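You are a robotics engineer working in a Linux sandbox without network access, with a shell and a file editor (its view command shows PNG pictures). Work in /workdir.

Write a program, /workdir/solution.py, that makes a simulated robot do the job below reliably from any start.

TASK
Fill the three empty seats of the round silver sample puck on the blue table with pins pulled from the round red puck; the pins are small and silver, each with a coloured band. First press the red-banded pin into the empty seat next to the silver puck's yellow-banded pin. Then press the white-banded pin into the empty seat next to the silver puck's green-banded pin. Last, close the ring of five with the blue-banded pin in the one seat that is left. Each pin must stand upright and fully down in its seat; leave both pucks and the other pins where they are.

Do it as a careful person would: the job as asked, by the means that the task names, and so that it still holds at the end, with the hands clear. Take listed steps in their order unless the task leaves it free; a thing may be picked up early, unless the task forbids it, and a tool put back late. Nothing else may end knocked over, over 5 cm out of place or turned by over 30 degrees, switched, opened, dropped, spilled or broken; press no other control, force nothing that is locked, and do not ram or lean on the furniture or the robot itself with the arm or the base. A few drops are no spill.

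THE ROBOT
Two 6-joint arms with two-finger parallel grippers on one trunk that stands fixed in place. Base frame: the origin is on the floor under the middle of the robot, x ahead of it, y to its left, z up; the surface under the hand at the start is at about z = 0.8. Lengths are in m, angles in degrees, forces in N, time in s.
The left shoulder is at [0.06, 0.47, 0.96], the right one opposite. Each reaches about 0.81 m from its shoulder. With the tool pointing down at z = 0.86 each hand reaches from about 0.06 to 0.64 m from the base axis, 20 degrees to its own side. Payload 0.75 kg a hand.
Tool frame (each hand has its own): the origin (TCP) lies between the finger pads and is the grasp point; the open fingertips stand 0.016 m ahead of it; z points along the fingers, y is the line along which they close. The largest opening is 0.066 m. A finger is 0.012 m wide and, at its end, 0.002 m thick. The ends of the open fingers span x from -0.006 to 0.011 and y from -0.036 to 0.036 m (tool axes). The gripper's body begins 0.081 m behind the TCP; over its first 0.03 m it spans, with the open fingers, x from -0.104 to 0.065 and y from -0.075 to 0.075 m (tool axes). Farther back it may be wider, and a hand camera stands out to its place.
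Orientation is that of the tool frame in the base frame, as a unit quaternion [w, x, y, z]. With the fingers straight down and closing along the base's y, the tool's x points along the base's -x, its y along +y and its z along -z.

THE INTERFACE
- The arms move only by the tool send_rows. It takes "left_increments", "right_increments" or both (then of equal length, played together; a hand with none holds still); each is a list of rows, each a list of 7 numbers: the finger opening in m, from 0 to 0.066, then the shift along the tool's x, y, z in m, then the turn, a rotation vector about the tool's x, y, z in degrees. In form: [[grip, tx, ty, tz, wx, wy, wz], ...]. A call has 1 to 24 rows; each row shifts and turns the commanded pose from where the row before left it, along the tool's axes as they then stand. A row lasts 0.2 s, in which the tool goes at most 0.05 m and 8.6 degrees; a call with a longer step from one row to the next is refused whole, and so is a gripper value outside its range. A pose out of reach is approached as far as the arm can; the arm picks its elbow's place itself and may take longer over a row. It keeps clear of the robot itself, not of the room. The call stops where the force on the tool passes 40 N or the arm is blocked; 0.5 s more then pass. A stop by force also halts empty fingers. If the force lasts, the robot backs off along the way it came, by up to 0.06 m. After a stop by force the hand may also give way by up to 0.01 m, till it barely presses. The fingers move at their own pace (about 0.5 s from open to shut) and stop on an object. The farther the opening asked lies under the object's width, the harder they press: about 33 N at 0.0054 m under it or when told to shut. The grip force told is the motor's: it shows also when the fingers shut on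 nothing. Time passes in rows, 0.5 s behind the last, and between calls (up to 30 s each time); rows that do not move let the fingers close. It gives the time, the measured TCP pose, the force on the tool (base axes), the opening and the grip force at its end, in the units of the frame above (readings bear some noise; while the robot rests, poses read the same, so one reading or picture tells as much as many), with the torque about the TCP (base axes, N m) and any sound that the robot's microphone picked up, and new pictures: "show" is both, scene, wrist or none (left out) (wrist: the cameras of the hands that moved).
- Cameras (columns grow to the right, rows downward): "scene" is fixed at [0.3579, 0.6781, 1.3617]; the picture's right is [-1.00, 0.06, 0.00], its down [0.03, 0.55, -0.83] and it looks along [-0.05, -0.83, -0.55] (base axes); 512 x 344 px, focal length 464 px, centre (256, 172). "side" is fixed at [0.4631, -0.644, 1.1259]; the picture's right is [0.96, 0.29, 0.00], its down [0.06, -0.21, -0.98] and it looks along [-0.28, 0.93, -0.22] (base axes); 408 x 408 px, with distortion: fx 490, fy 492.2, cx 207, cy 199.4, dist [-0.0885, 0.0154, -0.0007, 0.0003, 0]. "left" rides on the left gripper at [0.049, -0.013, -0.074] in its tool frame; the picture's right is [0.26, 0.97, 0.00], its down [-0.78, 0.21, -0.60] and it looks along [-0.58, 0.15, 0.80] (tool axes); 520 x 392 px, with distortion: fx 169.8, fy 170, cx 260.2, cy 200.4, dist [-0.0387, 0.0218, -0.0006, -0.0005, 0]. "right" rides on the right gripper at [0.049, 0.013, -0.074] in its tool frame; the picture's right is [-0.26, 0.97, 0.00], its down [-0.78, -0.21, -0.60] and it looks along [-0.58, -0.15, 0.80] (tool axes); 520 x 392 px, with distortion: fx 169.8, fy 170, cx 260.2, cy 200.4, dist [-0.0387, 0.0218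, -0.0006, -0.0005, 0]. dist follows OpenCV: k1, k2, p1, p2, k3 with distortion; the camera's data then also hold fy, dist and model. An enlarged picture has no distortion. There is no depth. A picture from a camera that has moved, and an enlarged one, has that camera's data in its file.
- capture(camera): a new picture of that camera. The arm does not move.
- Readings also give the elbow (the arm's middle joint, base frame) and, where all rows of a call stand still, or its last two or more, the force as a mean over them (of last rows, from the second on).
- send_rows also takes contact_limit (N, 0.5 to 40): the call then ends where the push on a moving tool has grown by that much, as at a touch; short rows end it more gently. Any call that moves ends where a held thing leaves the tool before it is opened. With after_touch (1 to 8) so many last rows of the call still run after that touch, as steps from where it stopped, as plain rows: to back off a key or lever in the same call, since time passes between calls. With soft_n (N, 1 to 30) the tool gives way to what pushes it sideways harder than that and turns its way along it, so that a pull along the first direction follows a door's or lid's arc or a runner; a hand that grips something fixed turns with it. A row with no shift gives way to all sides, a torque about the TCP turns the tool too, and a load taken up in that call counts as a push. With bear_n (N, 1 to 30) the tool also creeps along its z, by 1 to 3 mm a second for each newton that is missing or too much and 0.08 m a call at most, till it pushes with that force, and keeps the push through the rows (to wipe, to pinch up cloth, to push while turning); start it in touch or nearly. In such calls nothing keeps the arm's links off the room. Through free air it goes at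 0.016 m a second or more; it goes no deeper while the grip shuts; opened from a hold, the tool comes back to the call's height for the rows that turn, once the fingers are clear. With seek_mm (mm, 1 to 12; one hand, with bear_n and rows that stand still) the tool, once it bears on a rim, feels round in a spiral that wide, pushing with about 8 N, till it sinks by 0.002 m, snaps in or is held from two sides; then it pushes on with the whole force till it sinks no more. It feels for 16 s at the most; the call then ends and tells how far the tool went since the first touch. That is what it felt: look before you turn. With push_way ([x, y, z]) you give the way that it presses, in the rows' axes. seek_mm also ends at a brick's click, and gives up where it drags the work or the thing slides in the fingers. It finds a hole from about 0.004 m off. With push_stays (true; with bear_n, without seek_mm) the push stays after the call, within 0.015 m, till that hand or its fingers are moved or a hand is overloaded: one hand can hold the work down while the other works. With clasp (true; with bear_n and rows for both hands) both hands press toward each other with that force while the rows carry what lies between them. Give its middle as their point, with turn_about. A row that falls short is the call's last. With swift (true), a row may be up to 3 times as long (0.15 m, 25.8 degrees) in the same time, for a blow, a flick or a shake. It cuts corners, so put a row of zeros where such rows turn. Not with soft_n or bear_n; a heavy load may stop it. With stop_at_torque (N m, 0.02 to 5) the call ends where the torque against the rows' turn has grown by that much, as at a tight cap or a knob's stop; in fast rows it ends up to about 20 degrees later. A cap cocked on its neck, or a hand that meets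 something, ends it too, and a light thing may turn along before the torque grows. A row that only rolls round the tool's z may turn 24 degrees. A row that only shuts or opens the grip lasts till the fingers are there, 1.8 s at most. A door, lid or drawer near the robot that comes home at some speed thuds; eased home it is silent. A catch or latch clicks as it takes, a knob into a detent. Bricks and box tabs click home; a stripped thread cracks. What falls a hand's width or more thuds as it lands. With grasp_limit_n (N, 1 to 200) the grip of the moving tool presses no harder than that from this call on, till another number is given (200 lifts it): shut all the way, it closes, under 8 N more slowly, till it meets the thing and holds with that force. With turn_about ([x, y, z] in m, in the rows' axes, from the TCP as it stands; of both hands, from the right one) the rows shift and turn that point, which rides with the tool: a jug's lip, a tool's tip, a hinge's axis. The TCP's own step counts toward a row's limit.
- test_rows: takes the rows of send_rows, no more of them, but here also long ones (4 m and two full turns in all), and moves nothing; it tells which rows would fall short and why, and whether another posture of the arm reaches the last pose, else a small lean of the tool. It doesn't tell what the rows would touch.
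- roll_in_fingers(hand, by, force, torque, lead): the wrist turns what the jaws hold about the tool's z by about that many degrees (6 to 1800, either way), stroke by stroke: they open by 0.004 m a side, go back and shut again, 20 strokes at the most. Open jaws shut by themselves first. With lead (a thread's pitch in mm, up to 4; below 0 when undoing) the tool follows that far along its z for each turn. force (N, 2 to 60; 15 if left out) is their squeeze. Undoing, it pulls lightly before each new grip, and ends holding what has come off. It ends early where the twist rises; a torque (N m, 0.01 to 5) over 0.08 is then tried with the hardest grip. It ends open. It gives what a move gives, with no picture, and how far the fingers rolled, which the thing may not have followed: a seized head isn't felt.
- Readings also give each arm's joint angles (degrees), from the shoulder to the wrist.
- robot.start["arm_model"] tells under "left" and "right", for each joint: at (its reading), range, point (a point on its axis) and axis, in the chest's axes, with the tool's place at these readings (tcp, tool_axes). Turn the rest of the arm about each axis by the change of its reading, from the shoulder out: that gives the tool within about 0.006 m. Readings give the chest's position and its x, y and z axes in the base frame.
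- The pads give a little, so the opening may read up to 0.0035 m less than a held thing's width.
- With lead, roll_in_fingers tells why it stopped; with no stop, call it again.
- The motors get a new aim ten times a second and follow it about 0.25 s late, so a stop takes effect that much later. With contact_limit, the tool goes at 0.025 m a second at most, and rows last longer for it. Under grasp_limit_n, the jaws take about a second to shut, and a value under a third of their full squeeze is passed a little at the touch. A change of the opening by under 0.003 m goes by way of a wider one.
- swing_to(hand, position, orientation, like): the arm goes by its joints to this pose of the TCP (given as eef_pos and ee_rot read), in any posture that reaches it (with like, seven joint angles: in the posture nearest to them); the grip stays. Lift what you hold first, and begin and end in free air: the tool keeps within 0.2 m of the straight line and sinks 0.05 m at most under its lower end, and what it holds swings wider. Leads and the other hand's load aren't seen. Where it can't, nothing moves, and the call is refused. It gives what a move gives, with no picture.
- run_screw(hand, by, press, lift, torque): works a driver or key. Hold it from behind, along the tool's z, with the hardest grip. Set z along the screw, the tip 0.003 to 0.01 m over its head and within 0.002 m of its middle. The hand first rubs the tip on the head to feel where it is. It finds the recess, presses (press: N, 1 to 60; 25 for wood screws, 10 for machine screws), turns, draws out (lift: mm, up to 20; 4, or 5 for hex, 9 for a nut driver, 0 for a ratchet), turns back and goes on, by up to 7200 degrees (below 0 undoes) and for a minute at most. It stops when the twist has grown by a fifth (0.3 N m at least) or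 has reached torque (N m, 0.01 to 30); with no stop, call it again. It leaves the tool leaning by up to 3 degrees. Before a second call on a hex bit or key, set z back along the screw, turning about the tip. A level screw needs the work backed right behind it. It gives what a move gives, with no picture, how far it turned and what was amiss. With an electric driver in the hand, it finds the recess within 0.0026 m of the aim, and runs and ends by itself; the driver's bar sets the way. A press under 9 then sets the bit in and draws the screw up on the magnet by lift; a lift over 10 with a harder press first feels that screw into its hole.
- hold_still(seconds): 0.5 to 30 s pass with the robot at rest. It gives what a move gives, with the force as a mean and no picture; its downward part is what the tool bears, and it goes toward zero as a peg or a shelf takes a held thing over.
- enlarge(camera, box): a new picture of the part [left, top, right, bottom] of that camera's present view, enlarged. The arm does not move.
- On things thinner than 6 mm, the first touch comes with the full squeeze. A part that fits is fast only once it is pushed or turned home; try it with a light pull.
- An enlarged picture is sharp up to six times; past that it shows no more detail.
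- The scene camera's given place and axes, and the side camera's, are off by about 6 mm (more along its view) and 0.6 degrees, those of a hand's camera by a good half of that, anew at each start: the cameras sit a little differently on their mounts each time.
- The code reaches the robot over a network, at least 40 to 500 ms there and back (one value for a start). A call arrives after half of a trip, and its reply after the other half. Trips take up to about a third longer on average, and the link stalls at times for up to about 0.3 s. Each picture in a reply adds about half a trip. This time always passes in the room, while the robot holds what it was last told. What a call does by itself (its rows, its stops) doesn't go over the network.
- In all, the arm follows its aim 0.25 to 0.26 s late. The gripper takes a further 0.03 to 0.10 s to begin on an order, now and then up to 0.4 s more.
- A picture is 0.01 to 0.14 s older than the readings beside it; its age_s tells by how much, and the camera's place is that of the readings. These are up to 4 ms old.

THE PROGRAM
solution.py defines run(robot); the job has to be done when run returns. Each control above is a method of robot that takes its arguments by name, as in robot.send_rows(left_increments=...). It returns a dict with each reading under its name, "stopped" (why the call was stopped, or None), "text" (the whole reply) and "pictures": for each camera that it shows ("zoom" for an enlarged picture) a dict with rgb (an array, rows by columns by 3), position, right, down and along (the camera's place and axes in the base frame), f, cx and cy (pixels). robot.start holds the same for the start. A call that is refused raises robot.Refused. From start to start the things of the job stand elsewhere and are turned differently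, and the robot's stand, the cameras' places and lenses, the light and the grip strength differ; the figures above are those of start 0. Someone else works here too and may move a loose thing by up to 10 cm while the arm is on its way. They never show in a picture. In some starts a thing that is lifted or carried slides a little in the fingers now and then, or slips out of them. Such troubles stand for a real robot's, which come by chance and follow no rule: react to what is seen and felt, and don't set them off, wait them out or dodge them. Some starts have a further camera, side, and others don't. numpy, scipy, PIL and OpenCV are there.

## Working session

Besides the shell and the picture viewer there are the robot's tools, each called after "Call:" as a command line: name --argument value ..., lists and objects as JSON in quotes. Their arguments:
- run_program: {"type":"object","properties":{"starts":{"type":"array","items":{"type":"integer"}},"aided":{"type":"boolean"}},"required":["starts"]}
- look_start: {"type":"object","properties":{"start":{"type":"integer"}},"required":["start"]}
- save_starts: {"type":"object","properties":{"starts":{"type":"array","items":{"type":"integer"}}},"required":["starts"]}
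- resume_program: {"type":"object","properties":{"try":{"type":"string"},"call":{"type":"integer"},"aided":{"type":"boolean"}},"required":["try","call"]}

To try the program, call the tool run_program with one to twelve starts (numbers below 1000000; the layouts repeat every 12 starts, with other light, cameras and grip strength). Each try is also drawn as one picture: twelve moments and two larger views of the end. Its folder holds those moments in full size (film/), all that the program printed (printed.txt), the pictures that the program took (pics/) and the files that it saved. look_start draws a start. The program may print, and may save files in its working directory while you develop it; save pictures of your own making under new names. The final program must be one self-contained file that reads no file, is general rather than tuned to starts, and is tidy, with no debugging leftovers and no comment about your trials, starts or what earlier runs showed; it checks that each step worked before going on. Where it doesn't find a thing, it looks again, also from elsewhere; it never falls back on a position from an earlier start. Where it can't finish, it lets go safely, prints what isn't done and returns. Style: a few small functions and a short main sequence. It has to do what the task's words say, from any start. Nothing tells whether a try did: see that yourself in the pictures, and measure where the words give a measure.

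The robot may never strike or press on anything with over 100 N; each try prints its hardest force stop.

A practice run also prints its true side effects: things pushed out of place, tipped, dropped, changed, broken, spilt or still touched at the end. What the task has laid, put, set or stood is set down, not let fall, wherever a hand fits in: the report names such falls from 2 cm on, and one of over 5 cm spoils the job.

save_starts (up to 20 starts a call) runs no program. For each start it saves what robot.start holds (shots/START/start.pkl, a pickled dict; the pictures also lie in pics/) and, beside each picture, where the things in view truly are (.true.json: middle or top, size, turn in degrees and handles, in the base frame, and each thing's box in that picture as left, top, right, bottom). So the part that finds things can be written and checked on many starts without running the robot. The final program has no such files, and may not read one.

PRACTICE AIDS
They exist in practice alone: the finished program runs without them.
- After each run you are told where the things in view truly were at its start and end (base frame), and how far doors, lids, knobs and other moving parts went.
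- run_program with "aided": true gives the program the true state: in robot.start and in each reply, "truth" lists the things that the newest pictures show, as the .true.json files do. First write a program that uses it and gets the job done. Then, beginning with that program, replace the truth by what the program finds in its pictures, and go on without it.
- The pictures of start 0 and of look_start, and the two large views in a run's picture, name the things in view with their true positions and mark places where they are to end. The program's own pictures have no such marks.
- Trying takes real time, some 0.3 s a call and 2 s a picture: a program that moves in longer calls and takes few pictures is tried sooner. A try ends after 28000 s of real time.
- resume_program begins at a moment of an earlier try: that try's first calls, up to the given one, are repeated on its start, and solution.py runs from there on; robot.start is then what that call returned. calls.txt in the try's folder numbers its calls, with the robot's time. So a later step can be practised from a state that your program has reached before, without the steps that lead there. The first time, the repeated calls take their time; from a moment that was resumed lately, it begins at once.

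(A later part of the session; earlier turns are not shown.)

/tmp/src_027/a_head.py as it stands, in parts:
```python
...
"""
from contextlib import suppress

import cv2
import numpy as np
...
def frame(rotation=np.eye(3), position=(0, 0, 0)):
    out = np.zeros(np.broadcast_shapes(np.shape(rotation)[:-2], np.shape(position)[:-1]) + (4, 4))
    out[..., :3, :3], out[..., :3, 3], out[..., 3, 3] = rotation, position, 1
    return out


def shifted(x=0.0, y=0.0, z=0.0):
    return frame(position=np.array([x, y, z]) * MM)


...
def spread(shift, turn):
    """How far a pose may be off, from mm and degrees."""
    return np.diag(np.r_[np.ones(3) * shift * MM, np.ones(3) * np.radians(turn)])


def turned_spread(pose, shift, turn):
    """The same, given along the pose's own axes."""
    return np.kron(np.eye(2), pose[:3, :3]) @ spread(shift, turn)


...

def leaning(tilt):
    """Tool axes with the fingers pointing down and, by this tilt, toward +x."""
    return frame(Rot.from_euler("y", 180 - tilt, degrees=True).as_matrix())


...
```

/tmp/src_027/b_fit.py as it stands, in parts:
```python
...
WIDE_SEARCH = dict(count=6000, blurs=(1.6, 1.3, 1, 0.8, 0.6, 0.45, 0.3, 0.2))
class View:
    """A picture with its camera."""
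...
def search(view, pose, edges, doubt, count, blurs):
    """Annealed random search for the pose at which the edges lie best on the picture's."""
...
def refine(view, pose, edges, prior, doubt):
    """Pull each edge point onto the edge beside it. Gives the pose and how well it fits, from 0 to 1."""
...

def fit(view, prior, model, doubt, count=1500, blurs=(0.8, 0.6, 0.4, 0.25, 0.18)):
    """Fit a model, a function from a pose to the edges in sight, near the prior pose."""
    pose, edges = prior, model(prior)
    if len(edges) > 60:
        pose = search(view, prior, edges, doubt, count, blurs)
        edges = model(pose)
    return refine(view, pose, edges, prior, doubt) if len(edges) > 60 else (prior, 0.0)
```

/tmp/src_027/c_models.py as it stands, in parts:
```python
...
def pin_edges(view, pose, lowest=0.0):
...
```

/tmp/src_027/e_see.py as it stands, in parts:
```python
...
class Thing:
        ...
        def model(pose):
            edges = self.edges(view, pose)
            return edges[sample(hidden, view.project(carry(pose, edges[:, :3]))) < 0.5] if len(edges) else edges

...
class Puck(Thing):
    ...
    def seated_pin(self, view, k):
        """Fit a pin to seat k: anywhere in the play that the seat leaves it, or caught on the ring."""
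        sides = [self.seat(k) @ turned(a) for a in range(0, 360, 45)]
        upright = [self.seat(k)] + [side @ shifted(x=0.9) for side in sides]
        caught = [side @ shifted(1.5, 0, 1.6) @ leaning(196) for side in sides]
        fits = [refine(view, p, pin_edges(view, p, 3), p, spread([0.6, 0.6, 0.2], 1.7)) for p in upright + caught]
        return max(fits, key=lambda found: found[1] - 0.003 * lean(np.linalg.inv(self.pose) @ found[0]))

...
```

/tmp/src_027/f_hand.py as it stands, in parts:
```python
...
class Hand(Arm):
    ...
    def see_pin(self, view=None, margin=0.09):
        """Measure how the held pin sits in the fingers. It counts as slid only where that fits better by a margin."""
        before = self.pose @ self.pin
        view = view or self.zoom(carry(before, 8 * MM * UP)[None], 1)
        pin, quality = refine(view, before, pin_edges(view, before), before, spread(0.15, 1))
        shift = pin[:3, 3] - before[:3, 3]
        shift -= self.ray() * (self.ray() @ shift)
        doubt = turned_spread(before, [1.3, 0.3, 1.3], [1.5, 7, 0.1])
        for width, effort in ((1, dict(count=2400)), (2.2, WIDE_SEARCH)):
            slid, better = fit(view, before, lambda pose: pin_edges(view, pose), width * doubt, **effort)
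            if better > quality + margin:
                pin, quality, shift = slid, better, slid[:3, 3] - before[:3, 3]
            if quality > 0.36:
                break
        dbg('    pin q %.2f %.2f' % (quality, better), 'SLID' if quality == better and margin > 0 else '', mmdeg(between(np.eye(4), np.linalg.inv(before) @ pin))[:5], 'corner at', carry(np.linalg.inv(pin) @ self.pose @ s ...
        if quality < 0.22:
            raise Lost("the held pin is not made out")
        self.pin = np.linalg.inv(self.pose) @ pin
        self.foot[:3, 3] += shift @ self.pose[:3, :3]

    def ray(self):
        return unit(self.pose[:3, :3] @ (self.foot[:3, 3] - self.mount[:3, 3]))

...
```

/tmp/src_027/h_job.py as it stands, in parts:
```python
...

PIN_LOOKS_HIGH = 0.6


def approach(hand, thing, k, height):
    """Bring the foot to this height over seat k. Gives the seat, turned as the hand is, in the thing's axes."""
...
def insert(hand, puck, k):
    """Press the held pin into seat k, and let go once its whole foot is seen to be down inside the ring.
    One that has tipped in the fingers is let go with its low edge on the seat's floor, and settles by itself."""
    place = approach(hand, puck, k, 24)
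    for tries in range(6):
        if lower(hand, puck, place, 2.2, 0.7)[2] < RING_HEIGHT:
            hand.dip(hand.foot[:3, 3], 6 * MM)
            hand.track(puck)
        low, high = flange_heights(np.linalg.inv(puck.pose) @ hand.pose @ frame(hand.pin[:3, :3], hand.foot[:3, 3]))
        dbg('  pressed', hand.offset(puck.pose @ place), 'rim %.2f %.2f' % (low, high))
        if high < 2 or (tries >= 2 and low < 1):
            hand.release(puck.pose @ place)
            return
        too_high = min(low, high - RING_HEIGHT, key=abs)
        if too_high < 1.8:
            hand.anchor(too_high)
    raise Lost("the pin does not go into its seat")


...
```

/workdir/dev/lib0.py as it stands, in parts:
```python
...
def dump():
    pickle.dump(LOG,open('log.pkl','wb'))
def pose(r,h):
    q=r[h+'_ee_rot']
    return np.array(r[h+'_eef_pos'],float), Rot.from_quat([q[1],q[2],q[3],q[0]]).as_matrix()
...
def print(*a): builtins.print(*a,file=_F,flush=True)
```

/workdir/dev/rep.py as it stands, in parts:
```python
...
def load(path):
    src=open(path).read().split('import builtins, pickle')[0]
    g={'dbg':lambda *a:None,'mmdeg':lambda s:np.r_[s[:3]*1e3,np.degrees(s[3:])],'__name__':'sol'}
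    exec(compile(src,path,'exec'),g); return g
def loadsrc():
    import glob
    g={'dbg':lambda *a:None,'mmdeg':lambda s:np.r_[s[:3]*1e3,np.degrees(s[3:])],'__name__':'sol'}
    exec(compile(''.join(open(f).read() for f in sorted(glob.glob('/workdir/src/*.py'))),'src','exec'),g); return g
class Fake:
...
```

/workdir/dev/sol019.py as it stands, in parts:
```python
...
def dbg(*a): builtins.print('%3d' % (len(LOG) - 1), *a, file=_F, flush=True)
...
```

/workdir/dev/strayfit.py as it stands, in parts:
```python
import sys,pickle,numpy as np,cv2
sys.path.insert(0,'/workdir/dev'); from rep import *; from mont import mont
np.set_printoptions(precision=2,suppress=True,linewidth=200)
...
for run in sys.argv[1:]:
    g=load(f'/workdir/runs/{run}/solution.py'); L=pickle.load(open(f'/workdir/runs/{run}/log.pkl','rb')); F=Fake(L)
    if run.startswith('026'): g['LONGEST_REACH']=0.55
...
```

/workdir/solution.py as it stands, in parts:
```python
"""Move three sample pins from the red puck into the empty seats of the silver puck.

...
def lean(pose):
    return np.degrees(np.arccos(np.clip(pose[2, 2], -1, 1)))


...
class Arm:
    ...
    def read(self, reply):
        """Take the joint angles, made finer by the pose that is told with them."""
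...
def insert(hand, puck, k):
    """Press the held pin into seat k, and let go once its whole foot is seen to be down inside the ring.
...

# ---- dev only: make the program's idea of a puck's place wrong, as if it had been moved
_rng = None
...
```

View /tmp/m.png

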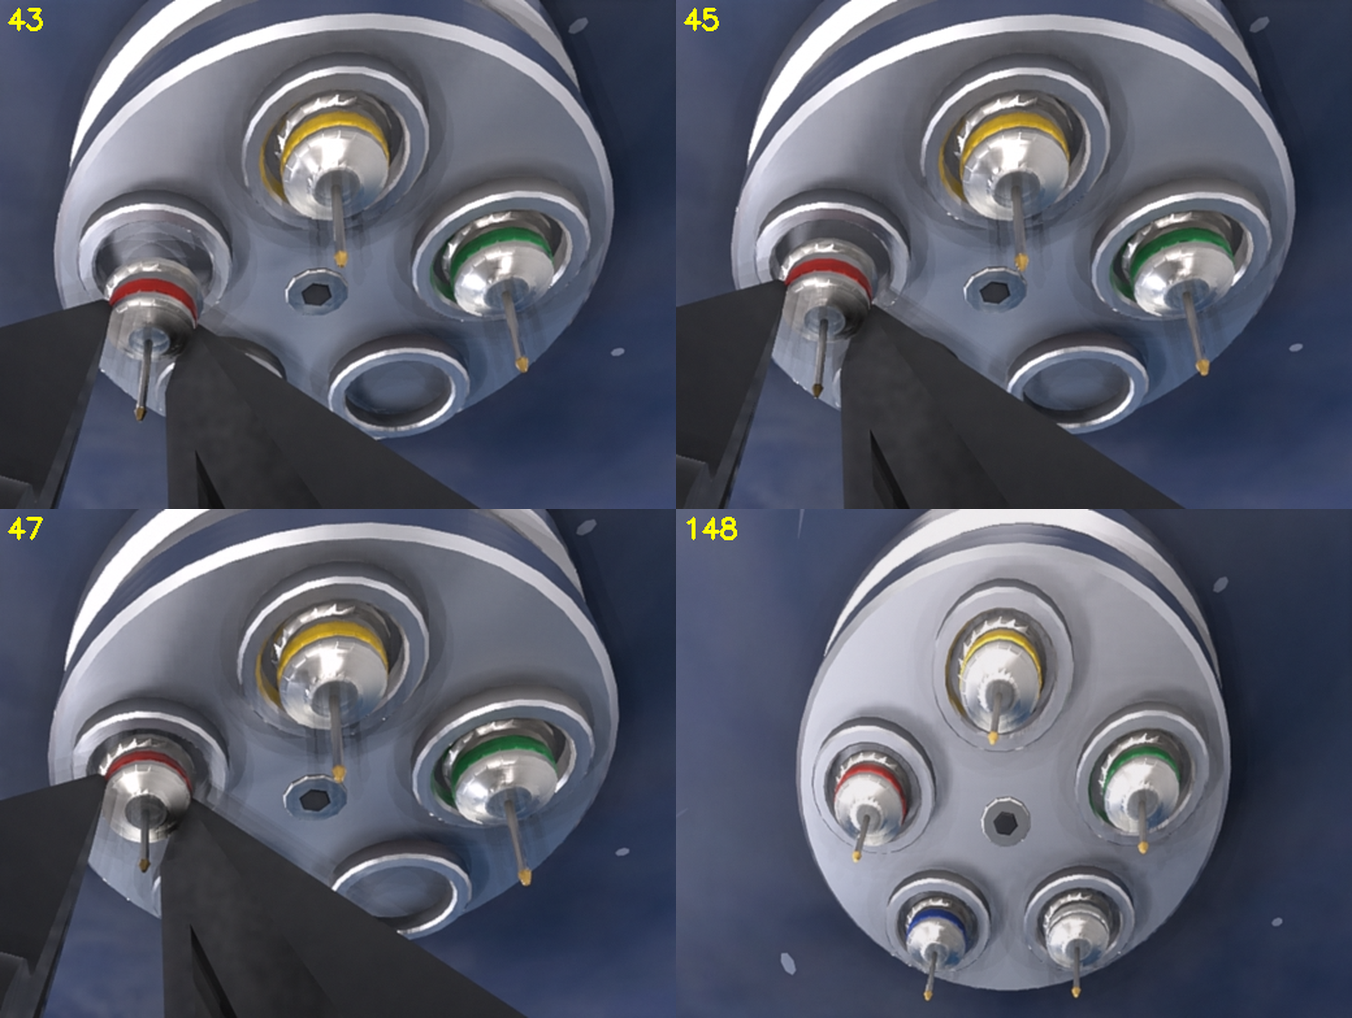

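```bash
cd /workdir; python3 - <<'E'
import re,glob,numpy as np
np.set_printoptions(precision=2,suppress=True,linewidth=200)
D=[]
for f in sorted(glob.glob('runs/01[89]_*/out.txt')+glob.glob('runs/02[2368]_*/out.txt')+glob.glob('runs/027_*/out.txt')):
    held=False; prev=None
    for l in open(f):
        if '  pin q' in l: held=True
        if '==' in l or 'pressed' in l: held=held and 'pressed' in l; prev=None
        if 'lower at' in l and held:
            at=np.array([float(x) for x in re.search(r'\[(.*)\]',l)[1].split()])
            if 'dipped' in l and prev is not None and prev[2]>4: D.append(np.r_[prev,at])
            prev=at
D=np.array(D); ins=D[:,5]<1.8
print(len(D),ins.sum())
for n,M in (('in',D[ins]),('out',D[~ins])): print(n,M.mean(0),M.std(0))
M=D[ins]; t=(M[:,2]-3)/(M[:,2]-M[:,5]); X=M[:,:2]+(M[:,3:5]-M[:,:2])*t[:,None]; print('at ring',X.mean(0),X.std(0))
print(D[~ins])
E
```

```text
91 61
in [ 0.72  0.    5.56 -0.05  0.06  0.02] [0.45 0.4  0.84 0.5  0.51 0.4 ]
out [ 0.99 -0.07  5.9   0.89 -0.25  3.04] [0.58 0.4  1.15 0.91 0.6  0.42]
at ring [0.36 0.04] [0.38 0.35]
[[ 0.93 -0.52  5.19  0.76 -1.04  3.32]
 [ 1.59 -0.02  5.95  1.37 -0.15  3.14]
 [ 2.11 -0.44  8.46  1.21 -1.11  2.61]
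 [ 1.57  0.33  6.75  1.2   0.81  3.16]
 [ 0.82 -0.14  5.46  0.75 -0.97  2.47]
 [ 0.81 -0.1   7.54  0.84 -0.69  2.46]
 [ 0.98 -1.1   6.5   0.57 -1.83  2.83]
 [ 0.17  0.32  7.72 -1.55  0.16  2.86]
 [ 1.51  0.22  5.75  1.79  0.15  3.08]
 [ 1.17 -0.36  5.32  1.1  -0.57  3.03]
 [ 2.02 -0.4   8.31  3.09 -0.74  3.38]
 [ 1.42 -0.19  6.45  1.48 -0.32  3.25]
 [ 1.13 -0.33  7.32  1.01 -0.67  2.67]
 [ 1.57 -0.19  7.    1.85 -0.4   2.94]
 [ 0.31 -0.08  5.53  0.73 -0.65  3.12]
 [ 0.19  0.4   5.15  0.63  0.65  3.64]
 [ 1.03 -0.08  5.07  1.55 -0.23  3.54]
 [ 0.53  0.45  4.03  0.43  0.01  3.28]
 [ 1.04  0.38  4.52  2.32  0.63  3.68]
 [ 1.43  0.03  4.45  1.71  0.02  3.72]
 [ 1.84  0.25  6.62  1.28  0.05  3.68]
 [ 0.64 -0.82  6.38 -0.2  -1.17  2.99]
 [ 0.66 -0.56  5.21  0.4   0.    3.63]
 [ 0.82  0.5   5.89  0.33  0.19  2.49]
 [-0.19  0.17  4.59 -1.11  0.66  2.94]
 [-0.07 -0.44  5.41 -0.26 -0.44  2.37]
 [ 0.46 -0.03  5.57  0.13 -0.17  2.07]
 [ 1.18  0.54  5.64  1.08 -0.06  2.88]
 [ 0.9  -0.21  4.09  1.29  0.05  2.95]
 [ 1.02  0.39  5.25  0.92  0.19  2.95]]
```

```bash
cd /workdir; cat > dev/dips.py <<'E'
import re,glob,sys,numpy as np
np.set_printoptions(precision=2,suppress=True,linewidth=200)
D=[];N=[]
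for f in sorted(sum((glob.glob('/workdir/runs/'+a+'*/out.txt') for a in sys.argv[1:]),[])):
    held=False; prev=None
    for l in open(f):
        if '  pin q' in l: held=True
        if '==' in l or 'pressed' in l: held=held and 'pressed' in l; prev=None
        if 'lower at' in l and held:
            at=np.array([float(x) for x in re.search(r'\[(.*)\]',l)[1].split()])
            if 'dipped' in l and prev is not None and prev[2]>4: D.append(np.r_[prev,at]); N.append(f.split('/')[3]+' '+l.split()[0])
            prev=at
D=np.array(D); ins=D[:,5]<1.8
print(len(D),ins.sum())
for n,M in (('in',D[ins]),('out',D[~ins])): print(n,M.mean(0),M.std(0))
M=D[ins]; t=(M[:,2]-3)/(M[:,2]-M[:,5]); X=M[:,:2]+(M[:,3:5]-M[:,:2])*t[:,None]; print('at ring',X.mean(0),X.std(0),X.min(0),X.max(0))
for d,n in zip(D[~ins],np.array(N)[~ins]): print(d,n)
E
python3 dev/dips.py 018 019 028
```

```text
63 45
in [ 0.74 -0.01  5.53 -0.12  0.04  0.01] [0.43 0.43 0.84 0.48 0.5  0.35]
out [ 1.18 -0.13  6.35  1.08 -0.44  2.95] [0.5  0.38 1.16 0.85 0.6  0.26]
at ring [0.34 0.03] [0.37 0.34] [-0.43 -0.78] [1.26 0.64]
[ 0.93 -0.52  5.19  0.76 -1.04  3.32] 018_start33 44
[ 1.59 -0.02  5.95  1.37 -0.15  3.14] 018_start33 140
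[ 2.11 -0.44  8.46  1.21 -1.11  2.61] 019_start31 86
[1.57 0.33 6.75 1.2  0.81 3.16] 019_start34 53
[ 0.82 -0.14  5.46  0.75 -0.97  2.47] 019_start37 46
[ 0.81 -0.1   7.54  0.84 -0.69  2.46] 019_start37 89
[ 0.98 -1.1   6.5   0.57 -1.83  2.83] 019_start37 136
[ 0.17  0.32  7.72 -1.55  0.16  2.86] 019_start39 44
[1.51 0.22 5.75 1.79 0.15 3.08] 019_start40 142
[ 1.17 -0.36  5.32  1.1  -0.57  3.03] 019_start41 93
[ 2.02 -0.4   8.31  3.09 -0.74  3.38] 019_start42 48
[ 1.42 -0.19  6.45  1.48 -0.32  3.25] 019_start42 56
[ 1.13 -0.33  7.32  1.01 -0.67  2.67] 019_start43 52
[ 1.57 -0.19  7.    1.85 -0.4   2.94] 019_start44 50
[ 0.31 -0.08  5.53  0.73 -0.65  3.12] 019_start44 105
[ 1.18  0.54  5.64  1.08 -0.06  2.88] 028_start65 45
[ 0.9  -0.21  4.09  1.29  0.05  2.95] 028_start66 107
[1.02 0.39 5.25 0.92 0.19 2.95] 028_start66 117
```

```bash
cd /workdir; cat > dev/pinrep.py <<'E'
import sys,pickle,numpy as np
sys.path.insert(0,'/workdir/dev'); from rep import *
run=sys.argv[1]
src=open(f'/workdir/runs/{run}/solution.py').read()
g=load(f'/workdir/runs/{run}/solution.py'); L=pickle.load(open(f'/workdir/runs/{run}/log.pkl','rb')); F=Fake(L); out=[]
if '_shove' in src: exec(src[src.index('# ---- dev only: make'):],g)
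for l in src.split('\n')[-3:]:
    if l.startswith('LONGEST'): exec(l,g)
H=g['Hand']; old=H.see_pin
def see(s,view=None,**kw):
    prior=s.pin.copy(); old(s,view,**kw)
    T=[t for t in L[F.i][2].get('truth',[]) if t['name']==s.holding+' sample pin']
    out.append(dict(run=run,i=F.i,pic=L[F.i][2]['pictures']['zoom'],cam=s.lens.pose.copy(),pose=s.pose.copy(),prior=prior,post=s.pin.copy(),foot=s.foot.copy(),close=view is not None,first=bool(kw),tilt=T[0]['tilt'] if T else None))
H.see_pin=see
try: g['run'](F)
except Exception as e: print(run,repr(e))
pickle.dump(out,open(f'/workdir/data/held_{run}.pkl','wb')); print(run,len(out),F.i,len(L))
E
nproc; for r in 028_start65 019_start34 028_start66 019_start42; do python3 dev/pinrep.py $r & done; wait
python3 - <<'E'
import sys,pickle,glob,numpy as np
sys.path.insert(0,'/workdir/dev'); from rep import *
g=loadsrc(); globals().update({k:v for k,v in g.items() if not k.startswith('__')})
for f in sorted(glob.glob('/workdir/data/held_*')):
    print(f,[(c['i'],c['tilt'],round(float(lean(np.linalg.inv(c['foot'])@c['post'])))) for c in pickle.load(open(f,'rb')) if c['close']])
E
```

```text
2
028_start65 27 150 151
019_start42 36 162 163
028_start66 36 178 179
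019_start34 41 197 198
/workdir/data/held_019_start34.pkl [(41, 1, 2), (43, 0, 2), (45, 1, 2), (47, 1, 2), (49, 1, 2), (51, 1, 2), (53, 1, 2), (55, 0, 2), (57, 1, 2), (59, 1, 2), (99, 7, 7), (101, 7, 7), (103, 6, 7), (105, 6, 6), (142, 1, 2), (144, 1, 3), (146, 1, 3), (183, 1, 2), (185, 0, 2), (187, 0, 2), (189, 1, 2)]
/workdir/data/held_019_start42.pkl [(40, 2, 3), (42, 1, 3), (44, 1, 3), (46, 2, 3), (48, 1, 3), (50, 1, 3), (52, 1, 3), (54, 1, 3), (56, 1, 3), (58, 1, 4), (60, 0, 3), (62, 0, 3), (103, 2, 4), (105, 2, 4), (107, 3, 4), (109, 3, 4), (146, 1, 2), (148, 1, 2), (150, 1, 2), (152, 0, 2), (154, 0, 2)]
/workdir/data/held_028_start65.pkl [(41, 1, 0), (43, 1, 1), (45, 2, 1), (47, 14, 5), (91, 1, 2), (93, 1, 2), (95, 1, 2), (97, 1, 2), (135, 1, 2), (137, 1, 2), (139, 2, 2), (141, 2, 3)]
/workdir/data/held_028_start66.pkl [(41, 2, 3), (43, 1, 3), (45, 2, 3), (47, 1, 3), (49, 0, 3), (51, 1, 3), (101, 2, 3), (103, 2, 3), (105, 2, 3), (107, 2, 4), (109, 2, 4), (111, 2, 4), (113, 2, 4), (115, 1, 4), (117, 1, 4), (119, 1, 4), (121, 2, 5), (163, 1, 3), (165, 1, 3), (167, 1, 3), (169, 1, 3)]/workdir/runs/028_start66/solution.py:516: RuntimeWarning: invalid value encountered in scalar divide
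  dbg('    colour', self.name, *[np.round(c[0] / c[1], 2) for c in colours])
/workdir/runs/028_start65/solution.py:516: RuntimeWarning: invalid value encountered in scalar divide
  dbg('    colour', self.name, *[np.round(c[0] / c[1], 2) for c in colours])
```

```bash
cd /workdir; sed -n '/^ 1[0-9] == red/,/^ 6[0-9]   survey/p' runs/019_start34/out.txt | grep -E "lower at|pin q|anchor|pressed|fit silver|survey" | cut -c1-140; python3 - <<'E'
import pickle,numpy as np
L=pickle.load(open('/workdir/runs/019_start34/log.pkl','rb')); prev=None
for i,(n,kw,r) in enumerate(L[:70]):
    T=r.get('truth') or []
    p=[(t['centre'],t['tilt']) for t in T if t['name']=='red sample pin']; s=[t['top'] for t in T if t['name'].startswith('seat')]
    if p and p!=prev and i>48: print(i,n,p,s[:1])
    prev=p or prev
E
```

```text
 18   lower at [-0.35 -1.18 22.97] miss 5.18 
 20   lower at [ 2.86 -1.09 11.3 ] miss 0.95 
 22   lower at [ 0.66 -0.95  2.95] miss 0.91 
 24   lower at [ 0.53 -1.   -0.07] miss 1.14 dipped
 26     pin q 0.46 0.46  [-0.04 -0.84  0.58 -0.56 -0.88] corner at [-0.57 -0.16  2.38] lean 1.8 gap 0.0095
 26     anchor 0.65
 28     pin q 0.59 0.59  [ 0.   -0.09 -0.    0.13 -0.02] corner at [-0.58 -0.07  2.38] lean 1.8 gap 0.0094
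 31     fit silver q 0.68 [ 0.19  0.54  0.79 -0.   -0.04  0.  ]
 33     pin q 0.52 0.51  [ 0.02 -0.04 -0.01  0.08 -0.28] corner at [-0.59 -0.03  2.39] lean 2.1 gap 0.0094
 33     fit silver q 0.69 [-0.18 -0.27 -0.72  0.05 -0.09  0.07]
 33   survey silver [None, None, 'green', 'yellow', None] rim 0.2 [399.77  74.42 818.57] lean 1.4 ok
 36     pin q 0.50 0.51  [ 0.03 -0.03 -0.02 -0.39 -0.35] corner at [-0.6  -0.02  2.42] lean 2.4 gap 0.0094
 36     fit silver q 0.65 [-0.48  0.23  0.21 -0.09  0.18 -0.04]
 39     pin q 0.51 0.52  [ 0.   -0.04 -0.03 -0.28  0.38] corner at [-0.62  0.01  2.44] lean 2.0 gap 0.0094
 39     fit silver q 0.64 [-0.09  0.27  0.07  0.01  0.04  0.07]
 39   lower at [-2.27 -1.36 20.54] miss 5.67 
 41     pin q 0.58 0.59  [ 0.01 -0.01 -0.01  0.06  0.02] corner at [-0.63  0.03  2.46] lean 2.0 gap 0.0094
 41     fit silver q 0.61 [-0.64 -0.96 -0.56 -0.22  0.09 -0.06]
 41   lower at [ 2.3  -0.13 10.31] miss 0.74 
 43     pin q 0.59 0.59  [ 0.01 -0.01  0.01 -0.27  0.11] corner at [-0.65  0.03  2.45] lean 1.9 gap 0.0094
 43     fit silver q 0.65 [ 0.37  1.4   0.7   0.24 -0.01  0.1 ]
 43   lower at [-1.41 -0.54  4.61] miss 1.97 
 45     pin q 0.56 0.56  [ 0.01  0.   -0.02  0.11 -0.18] corner at [-0.65  0.03  2.47] lean 2.1 gap 0.0094
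 45     fit silver q 0.62 [ 0.16 -0.11  0.08 -0.   -0.06  0.07]
 45   lower at [1.28 0.99 5.69] miss 1.20 
 47     pin q 0.56 0.57  [ 0.01  0.01 -0.01  0.05  0.05] corner at [-0.66  0.02  2.48] lean 2.0 gap 0.0094
 47     fit silver q 0.65 [ 0.27 -0.43 -0.12 -0.02  0.07 -0.14]
 47   lower at [0.45 0.66 7.43] miss 0.95 
 49     pin q 0.58 0.58  [ 0.01 -0.01 -0.   -0.08 -0.05] corner at [-0.67  0.03  2.48] lean 2.1 gap 0.0094
 49     fit silver q 0.63 [-0.16 -0.06  0.09 -0.04 -0.05  0.05]
 49   lower at [ 0.92 -1.    4.85] miss 1.02 
 51     pin q 0.57 0.57  [ 0.01  0.01 -0.02  0.03 -0.08] corner at [-0.68  0.03  2.5 ] lean 2.2 gap 0.0094
 51     fit silver q 0.63 [-0.34  0.09 -0.68  0.01  0.03  0.03]
 51   lower at [1.57 0.33 6.75] miss 0.77 
 53     pin q 0.57 0.57  [ 0.02 -0.03  0.01 -0.32  0.05] corner at [-0.69  0.04  2.49] lean 2.2 gap 0.0094
 53     fit silver q 0.62 [ 0.08  0.35  0.61 -0.03 -0.01  0.02]
 53   lower at [1.2  0.81 3.16] miss 1.30 dipped
 55     pin q 0.60 0.59  [ 0.01 -0.    0.01  0.07 -0.12] corner at [-0.7   0.05  2.49] lean 2.3 gap 0.0094
 55     fit silver q 0.64 [ 0.05 -0.24  0.11  0.01  0.    0.16]
 55   lower at [ 0.14 -0.32  4.49] miss 0.43 
 57     pin q 0.50 0.51  [-0.02 -0.01 -0.03 -0.19  0.15] corner at [-0.69  0.04  2.52] lean 2.2 gap 0.0094
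 57     fit silver q 0.65 [-0.25 -1.1  -0.11 -0.02 -0.01 -0.08]
 57   lower at [-0.76  0.41  0.66] miss 0.58 dipped
 59     pin q 0.55 0.56  [ 0.01  0.   -0.01  0.07  0.21] corner at [-0.71  0.04  2.52] lean 2.0 gap 0.0094
 59     fit silver q 0.64 [-0.11  0.18  0.1   0.04  0.01 -0.08]
 59   pressed [-0.05  0.65  1.2 ] rim 1.26
 65     fit silver q 0.66 [ 0.43 -1.79 -0.44 -0.31 -0.05 -0.45]
 66     fit silver q 0.64 [ 0.03  0.04  0.77  0.01 -0.04  0.01]
 66   survey silver [None, None, 'green', 'yellow', 'red'] rim 3.2 [399.09  72.29 819.38] lean 1.6 UNEXPECTED
50 send_rows [([0.397, 0.058, 0.837], 1)] [[0.397, 0.057, 0.822]]
51 enlarge [([0.398, 0.058, 0.838], 1)] [[0.397, 0.057, 0.822]]
52 send_rows [([0.397, 0.058, 0.834], 1)] [[0.397, 0.057, 0.822]]
54 send_rows [([0.397, 0.057, 0.835], 0)] [[0.397, 0.057, 0.822]]
56 send_rows [([0.396, 0.055, 0.832], 1)] [[0.397, 0.056, 0.822]]
57 enlarge [([0.396, 0.056, 0.832], 1)] [[0.397, 0.056, 0.822]]
60 send_rows [([0.397, 0.057, 0.834], 1)] [[0.397, 0.056, 0.822]]
61 send_rows [([0.397, 0.055, 0.832], 15)] [[0.397, 0.056, 0.822]]
```

```bash
cd /workdir; python3 dev/pinrep.py 024_start55 > /dev/null 2>&1 & 
cat > /tmp/t.py <<'E'
import sys,pickle,glob,numpy as np
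sys.path.insert(0,'/workdir/dev'); from rep import *
np.set_printoptions(precision=2,suppress=True,linewidth=200)
g=loadsrc(); globals().update({k:v for k,v in g.items() if not k.startswith('__')})
M=[]
for f in sorted(glob.glob('/workdir/data/held_0[12][89]*')):
  for c in pickle.load(open(f,'rb')):
    if not c['close']: continue
    v=View(c['pic']); v.pose=c['cam']; before=c['pose']@c['prior']
    q0=refine(v,before,pin_edges(v,before),before,spread(.15,1))[1]
    out=[]
    for a in (-14,-8,8,14):
        p=before@shifted(z=4.5)@leaning(180+a)@shifted(z=-4.5)
        r,q=refine(v,p,pin_edges(v,p),p,spread(.5,2)); out.append((q,lean(np.linalg.inv(before)@r)))
    out=np.array(out); b=out[:,0].argmax(); M.append(out[b,0]-q0)
    if out[b,0]>q0-0.02 or c['i']==47 and '65' in f: 
        w,qw=fit(v,before,lambda p:pin_edges(v,p),2.2*turned_spread(before,[1.3,.3,1.3],[1.5,7,.1]),**WIDE_SEARCH)
        print(c['run'],c['i'],c['tilt'],'%.2f'%q0,out.T.ravel(),'wide %.2f %.1f'%(qw,lean(np.linalg.inv(before)@w)))
print(np.sort(M)[-8:])
E
python3 /tmp/t.py
```

```text
028_start65 47 14 0.27 [ 0.23  0.25  0.39  0.48 13.71  8.57  9.6  14.29] wide 0.05 37.7
[-0.07 -0.07 -0.06 -0.05 -0.04 -0.03 -0.02  0.21]
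```

```bash
cd /workdir; python3 - <<'E'
import sys; sys.path.insert(0,'dev'); from ed import *
cut('f_hand.py','        pin, quality = refine(view, before, pin_edges(view, before), before, spread(0.15, 1))',"        dbg('    pin q",'''        model = partial(pin_edges, view)
        pin, quality = refine(view, before, model(before), before, spread(0.15, 1))
        shift = pin[:3, 3] - before[:3, 3]
        shift -= self.ray() * (self.ray() @ shift)
        tipped = [before @ shifted(z=4.5) @ pitched(angle) @ shifted(z=-4.5) for angle in (-14, -8, 8, 14)]
        fits = [refine(view, pose, model(pose), pose, spread(0.5, 2)) for pose in tipped]
        doubt = turned_spread(before, [1.3, 0.3, 1.3], [1.5, 7, 0.1])
        fits.append(fit(view, before, model, doubt, count=2400))
        if max(quality, best_of(fits)[1]) < 0.36:
            fits.append(fit(view, before, model, 2.2 * doubt, **WIDE_SEARCH))
        slid, better = best_of(fits)
        if better > quality + margin:
            pin, quality, shift = slid, better, slid[:3, 3] - before[:3, 3]
''')
sub('a_head.py','from contextlib import suppress\n','from contextlib import suppress\nfrom functools import partial\n')
sub('a_head.py','''def leaning(tilt):
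    """Tool axes with the fingers pointing down and, by this tilt, toward +x."""
    return frame(Rot.from_euler("y", 180 - tilt, degrees=True).as_matrix())
''','''def pitched(angle):
    return frame(Rot.from_euler("y", angle, degrees=True).as_matrix())


def leaning(tilt):
    """Tool axes with the fingers pointing down and, by this tilt, toward +x."""
    return pitched(180 - tilt)
''')
sub('e_see.py','@ leaning(196)','@ pitched(-16)')
sub('b_fit.py','''def fit(view, prior, model''','''def best_of(fits):
    return max(fits, key=lambda found: found[1])


def fit(view, prior, model''')
sub('h_job.py','''    place = approach(hand, puck, k, 24)
    for tries''','''    place = approach(hand, puck, k, 24) @ shifted(x=-DIP_OVERRUN)
    for tries''')
sub('h_job.py','PIN_LOOKS_HIGH = 0.6\n','''PIN_LOOKS_HIGH = 0.6  # mm by which the camera sees a pin too high, where no touch tells better
DIP_OVERRUN = 0.7  # mm by which a dip lands beyond its aim
''')
E
python3 dev/build.py dev; sed -i 's/p\[.tilt.\]<3/p["tilt"]<5/' dev/judge.py
```

```text
1114 lines
```

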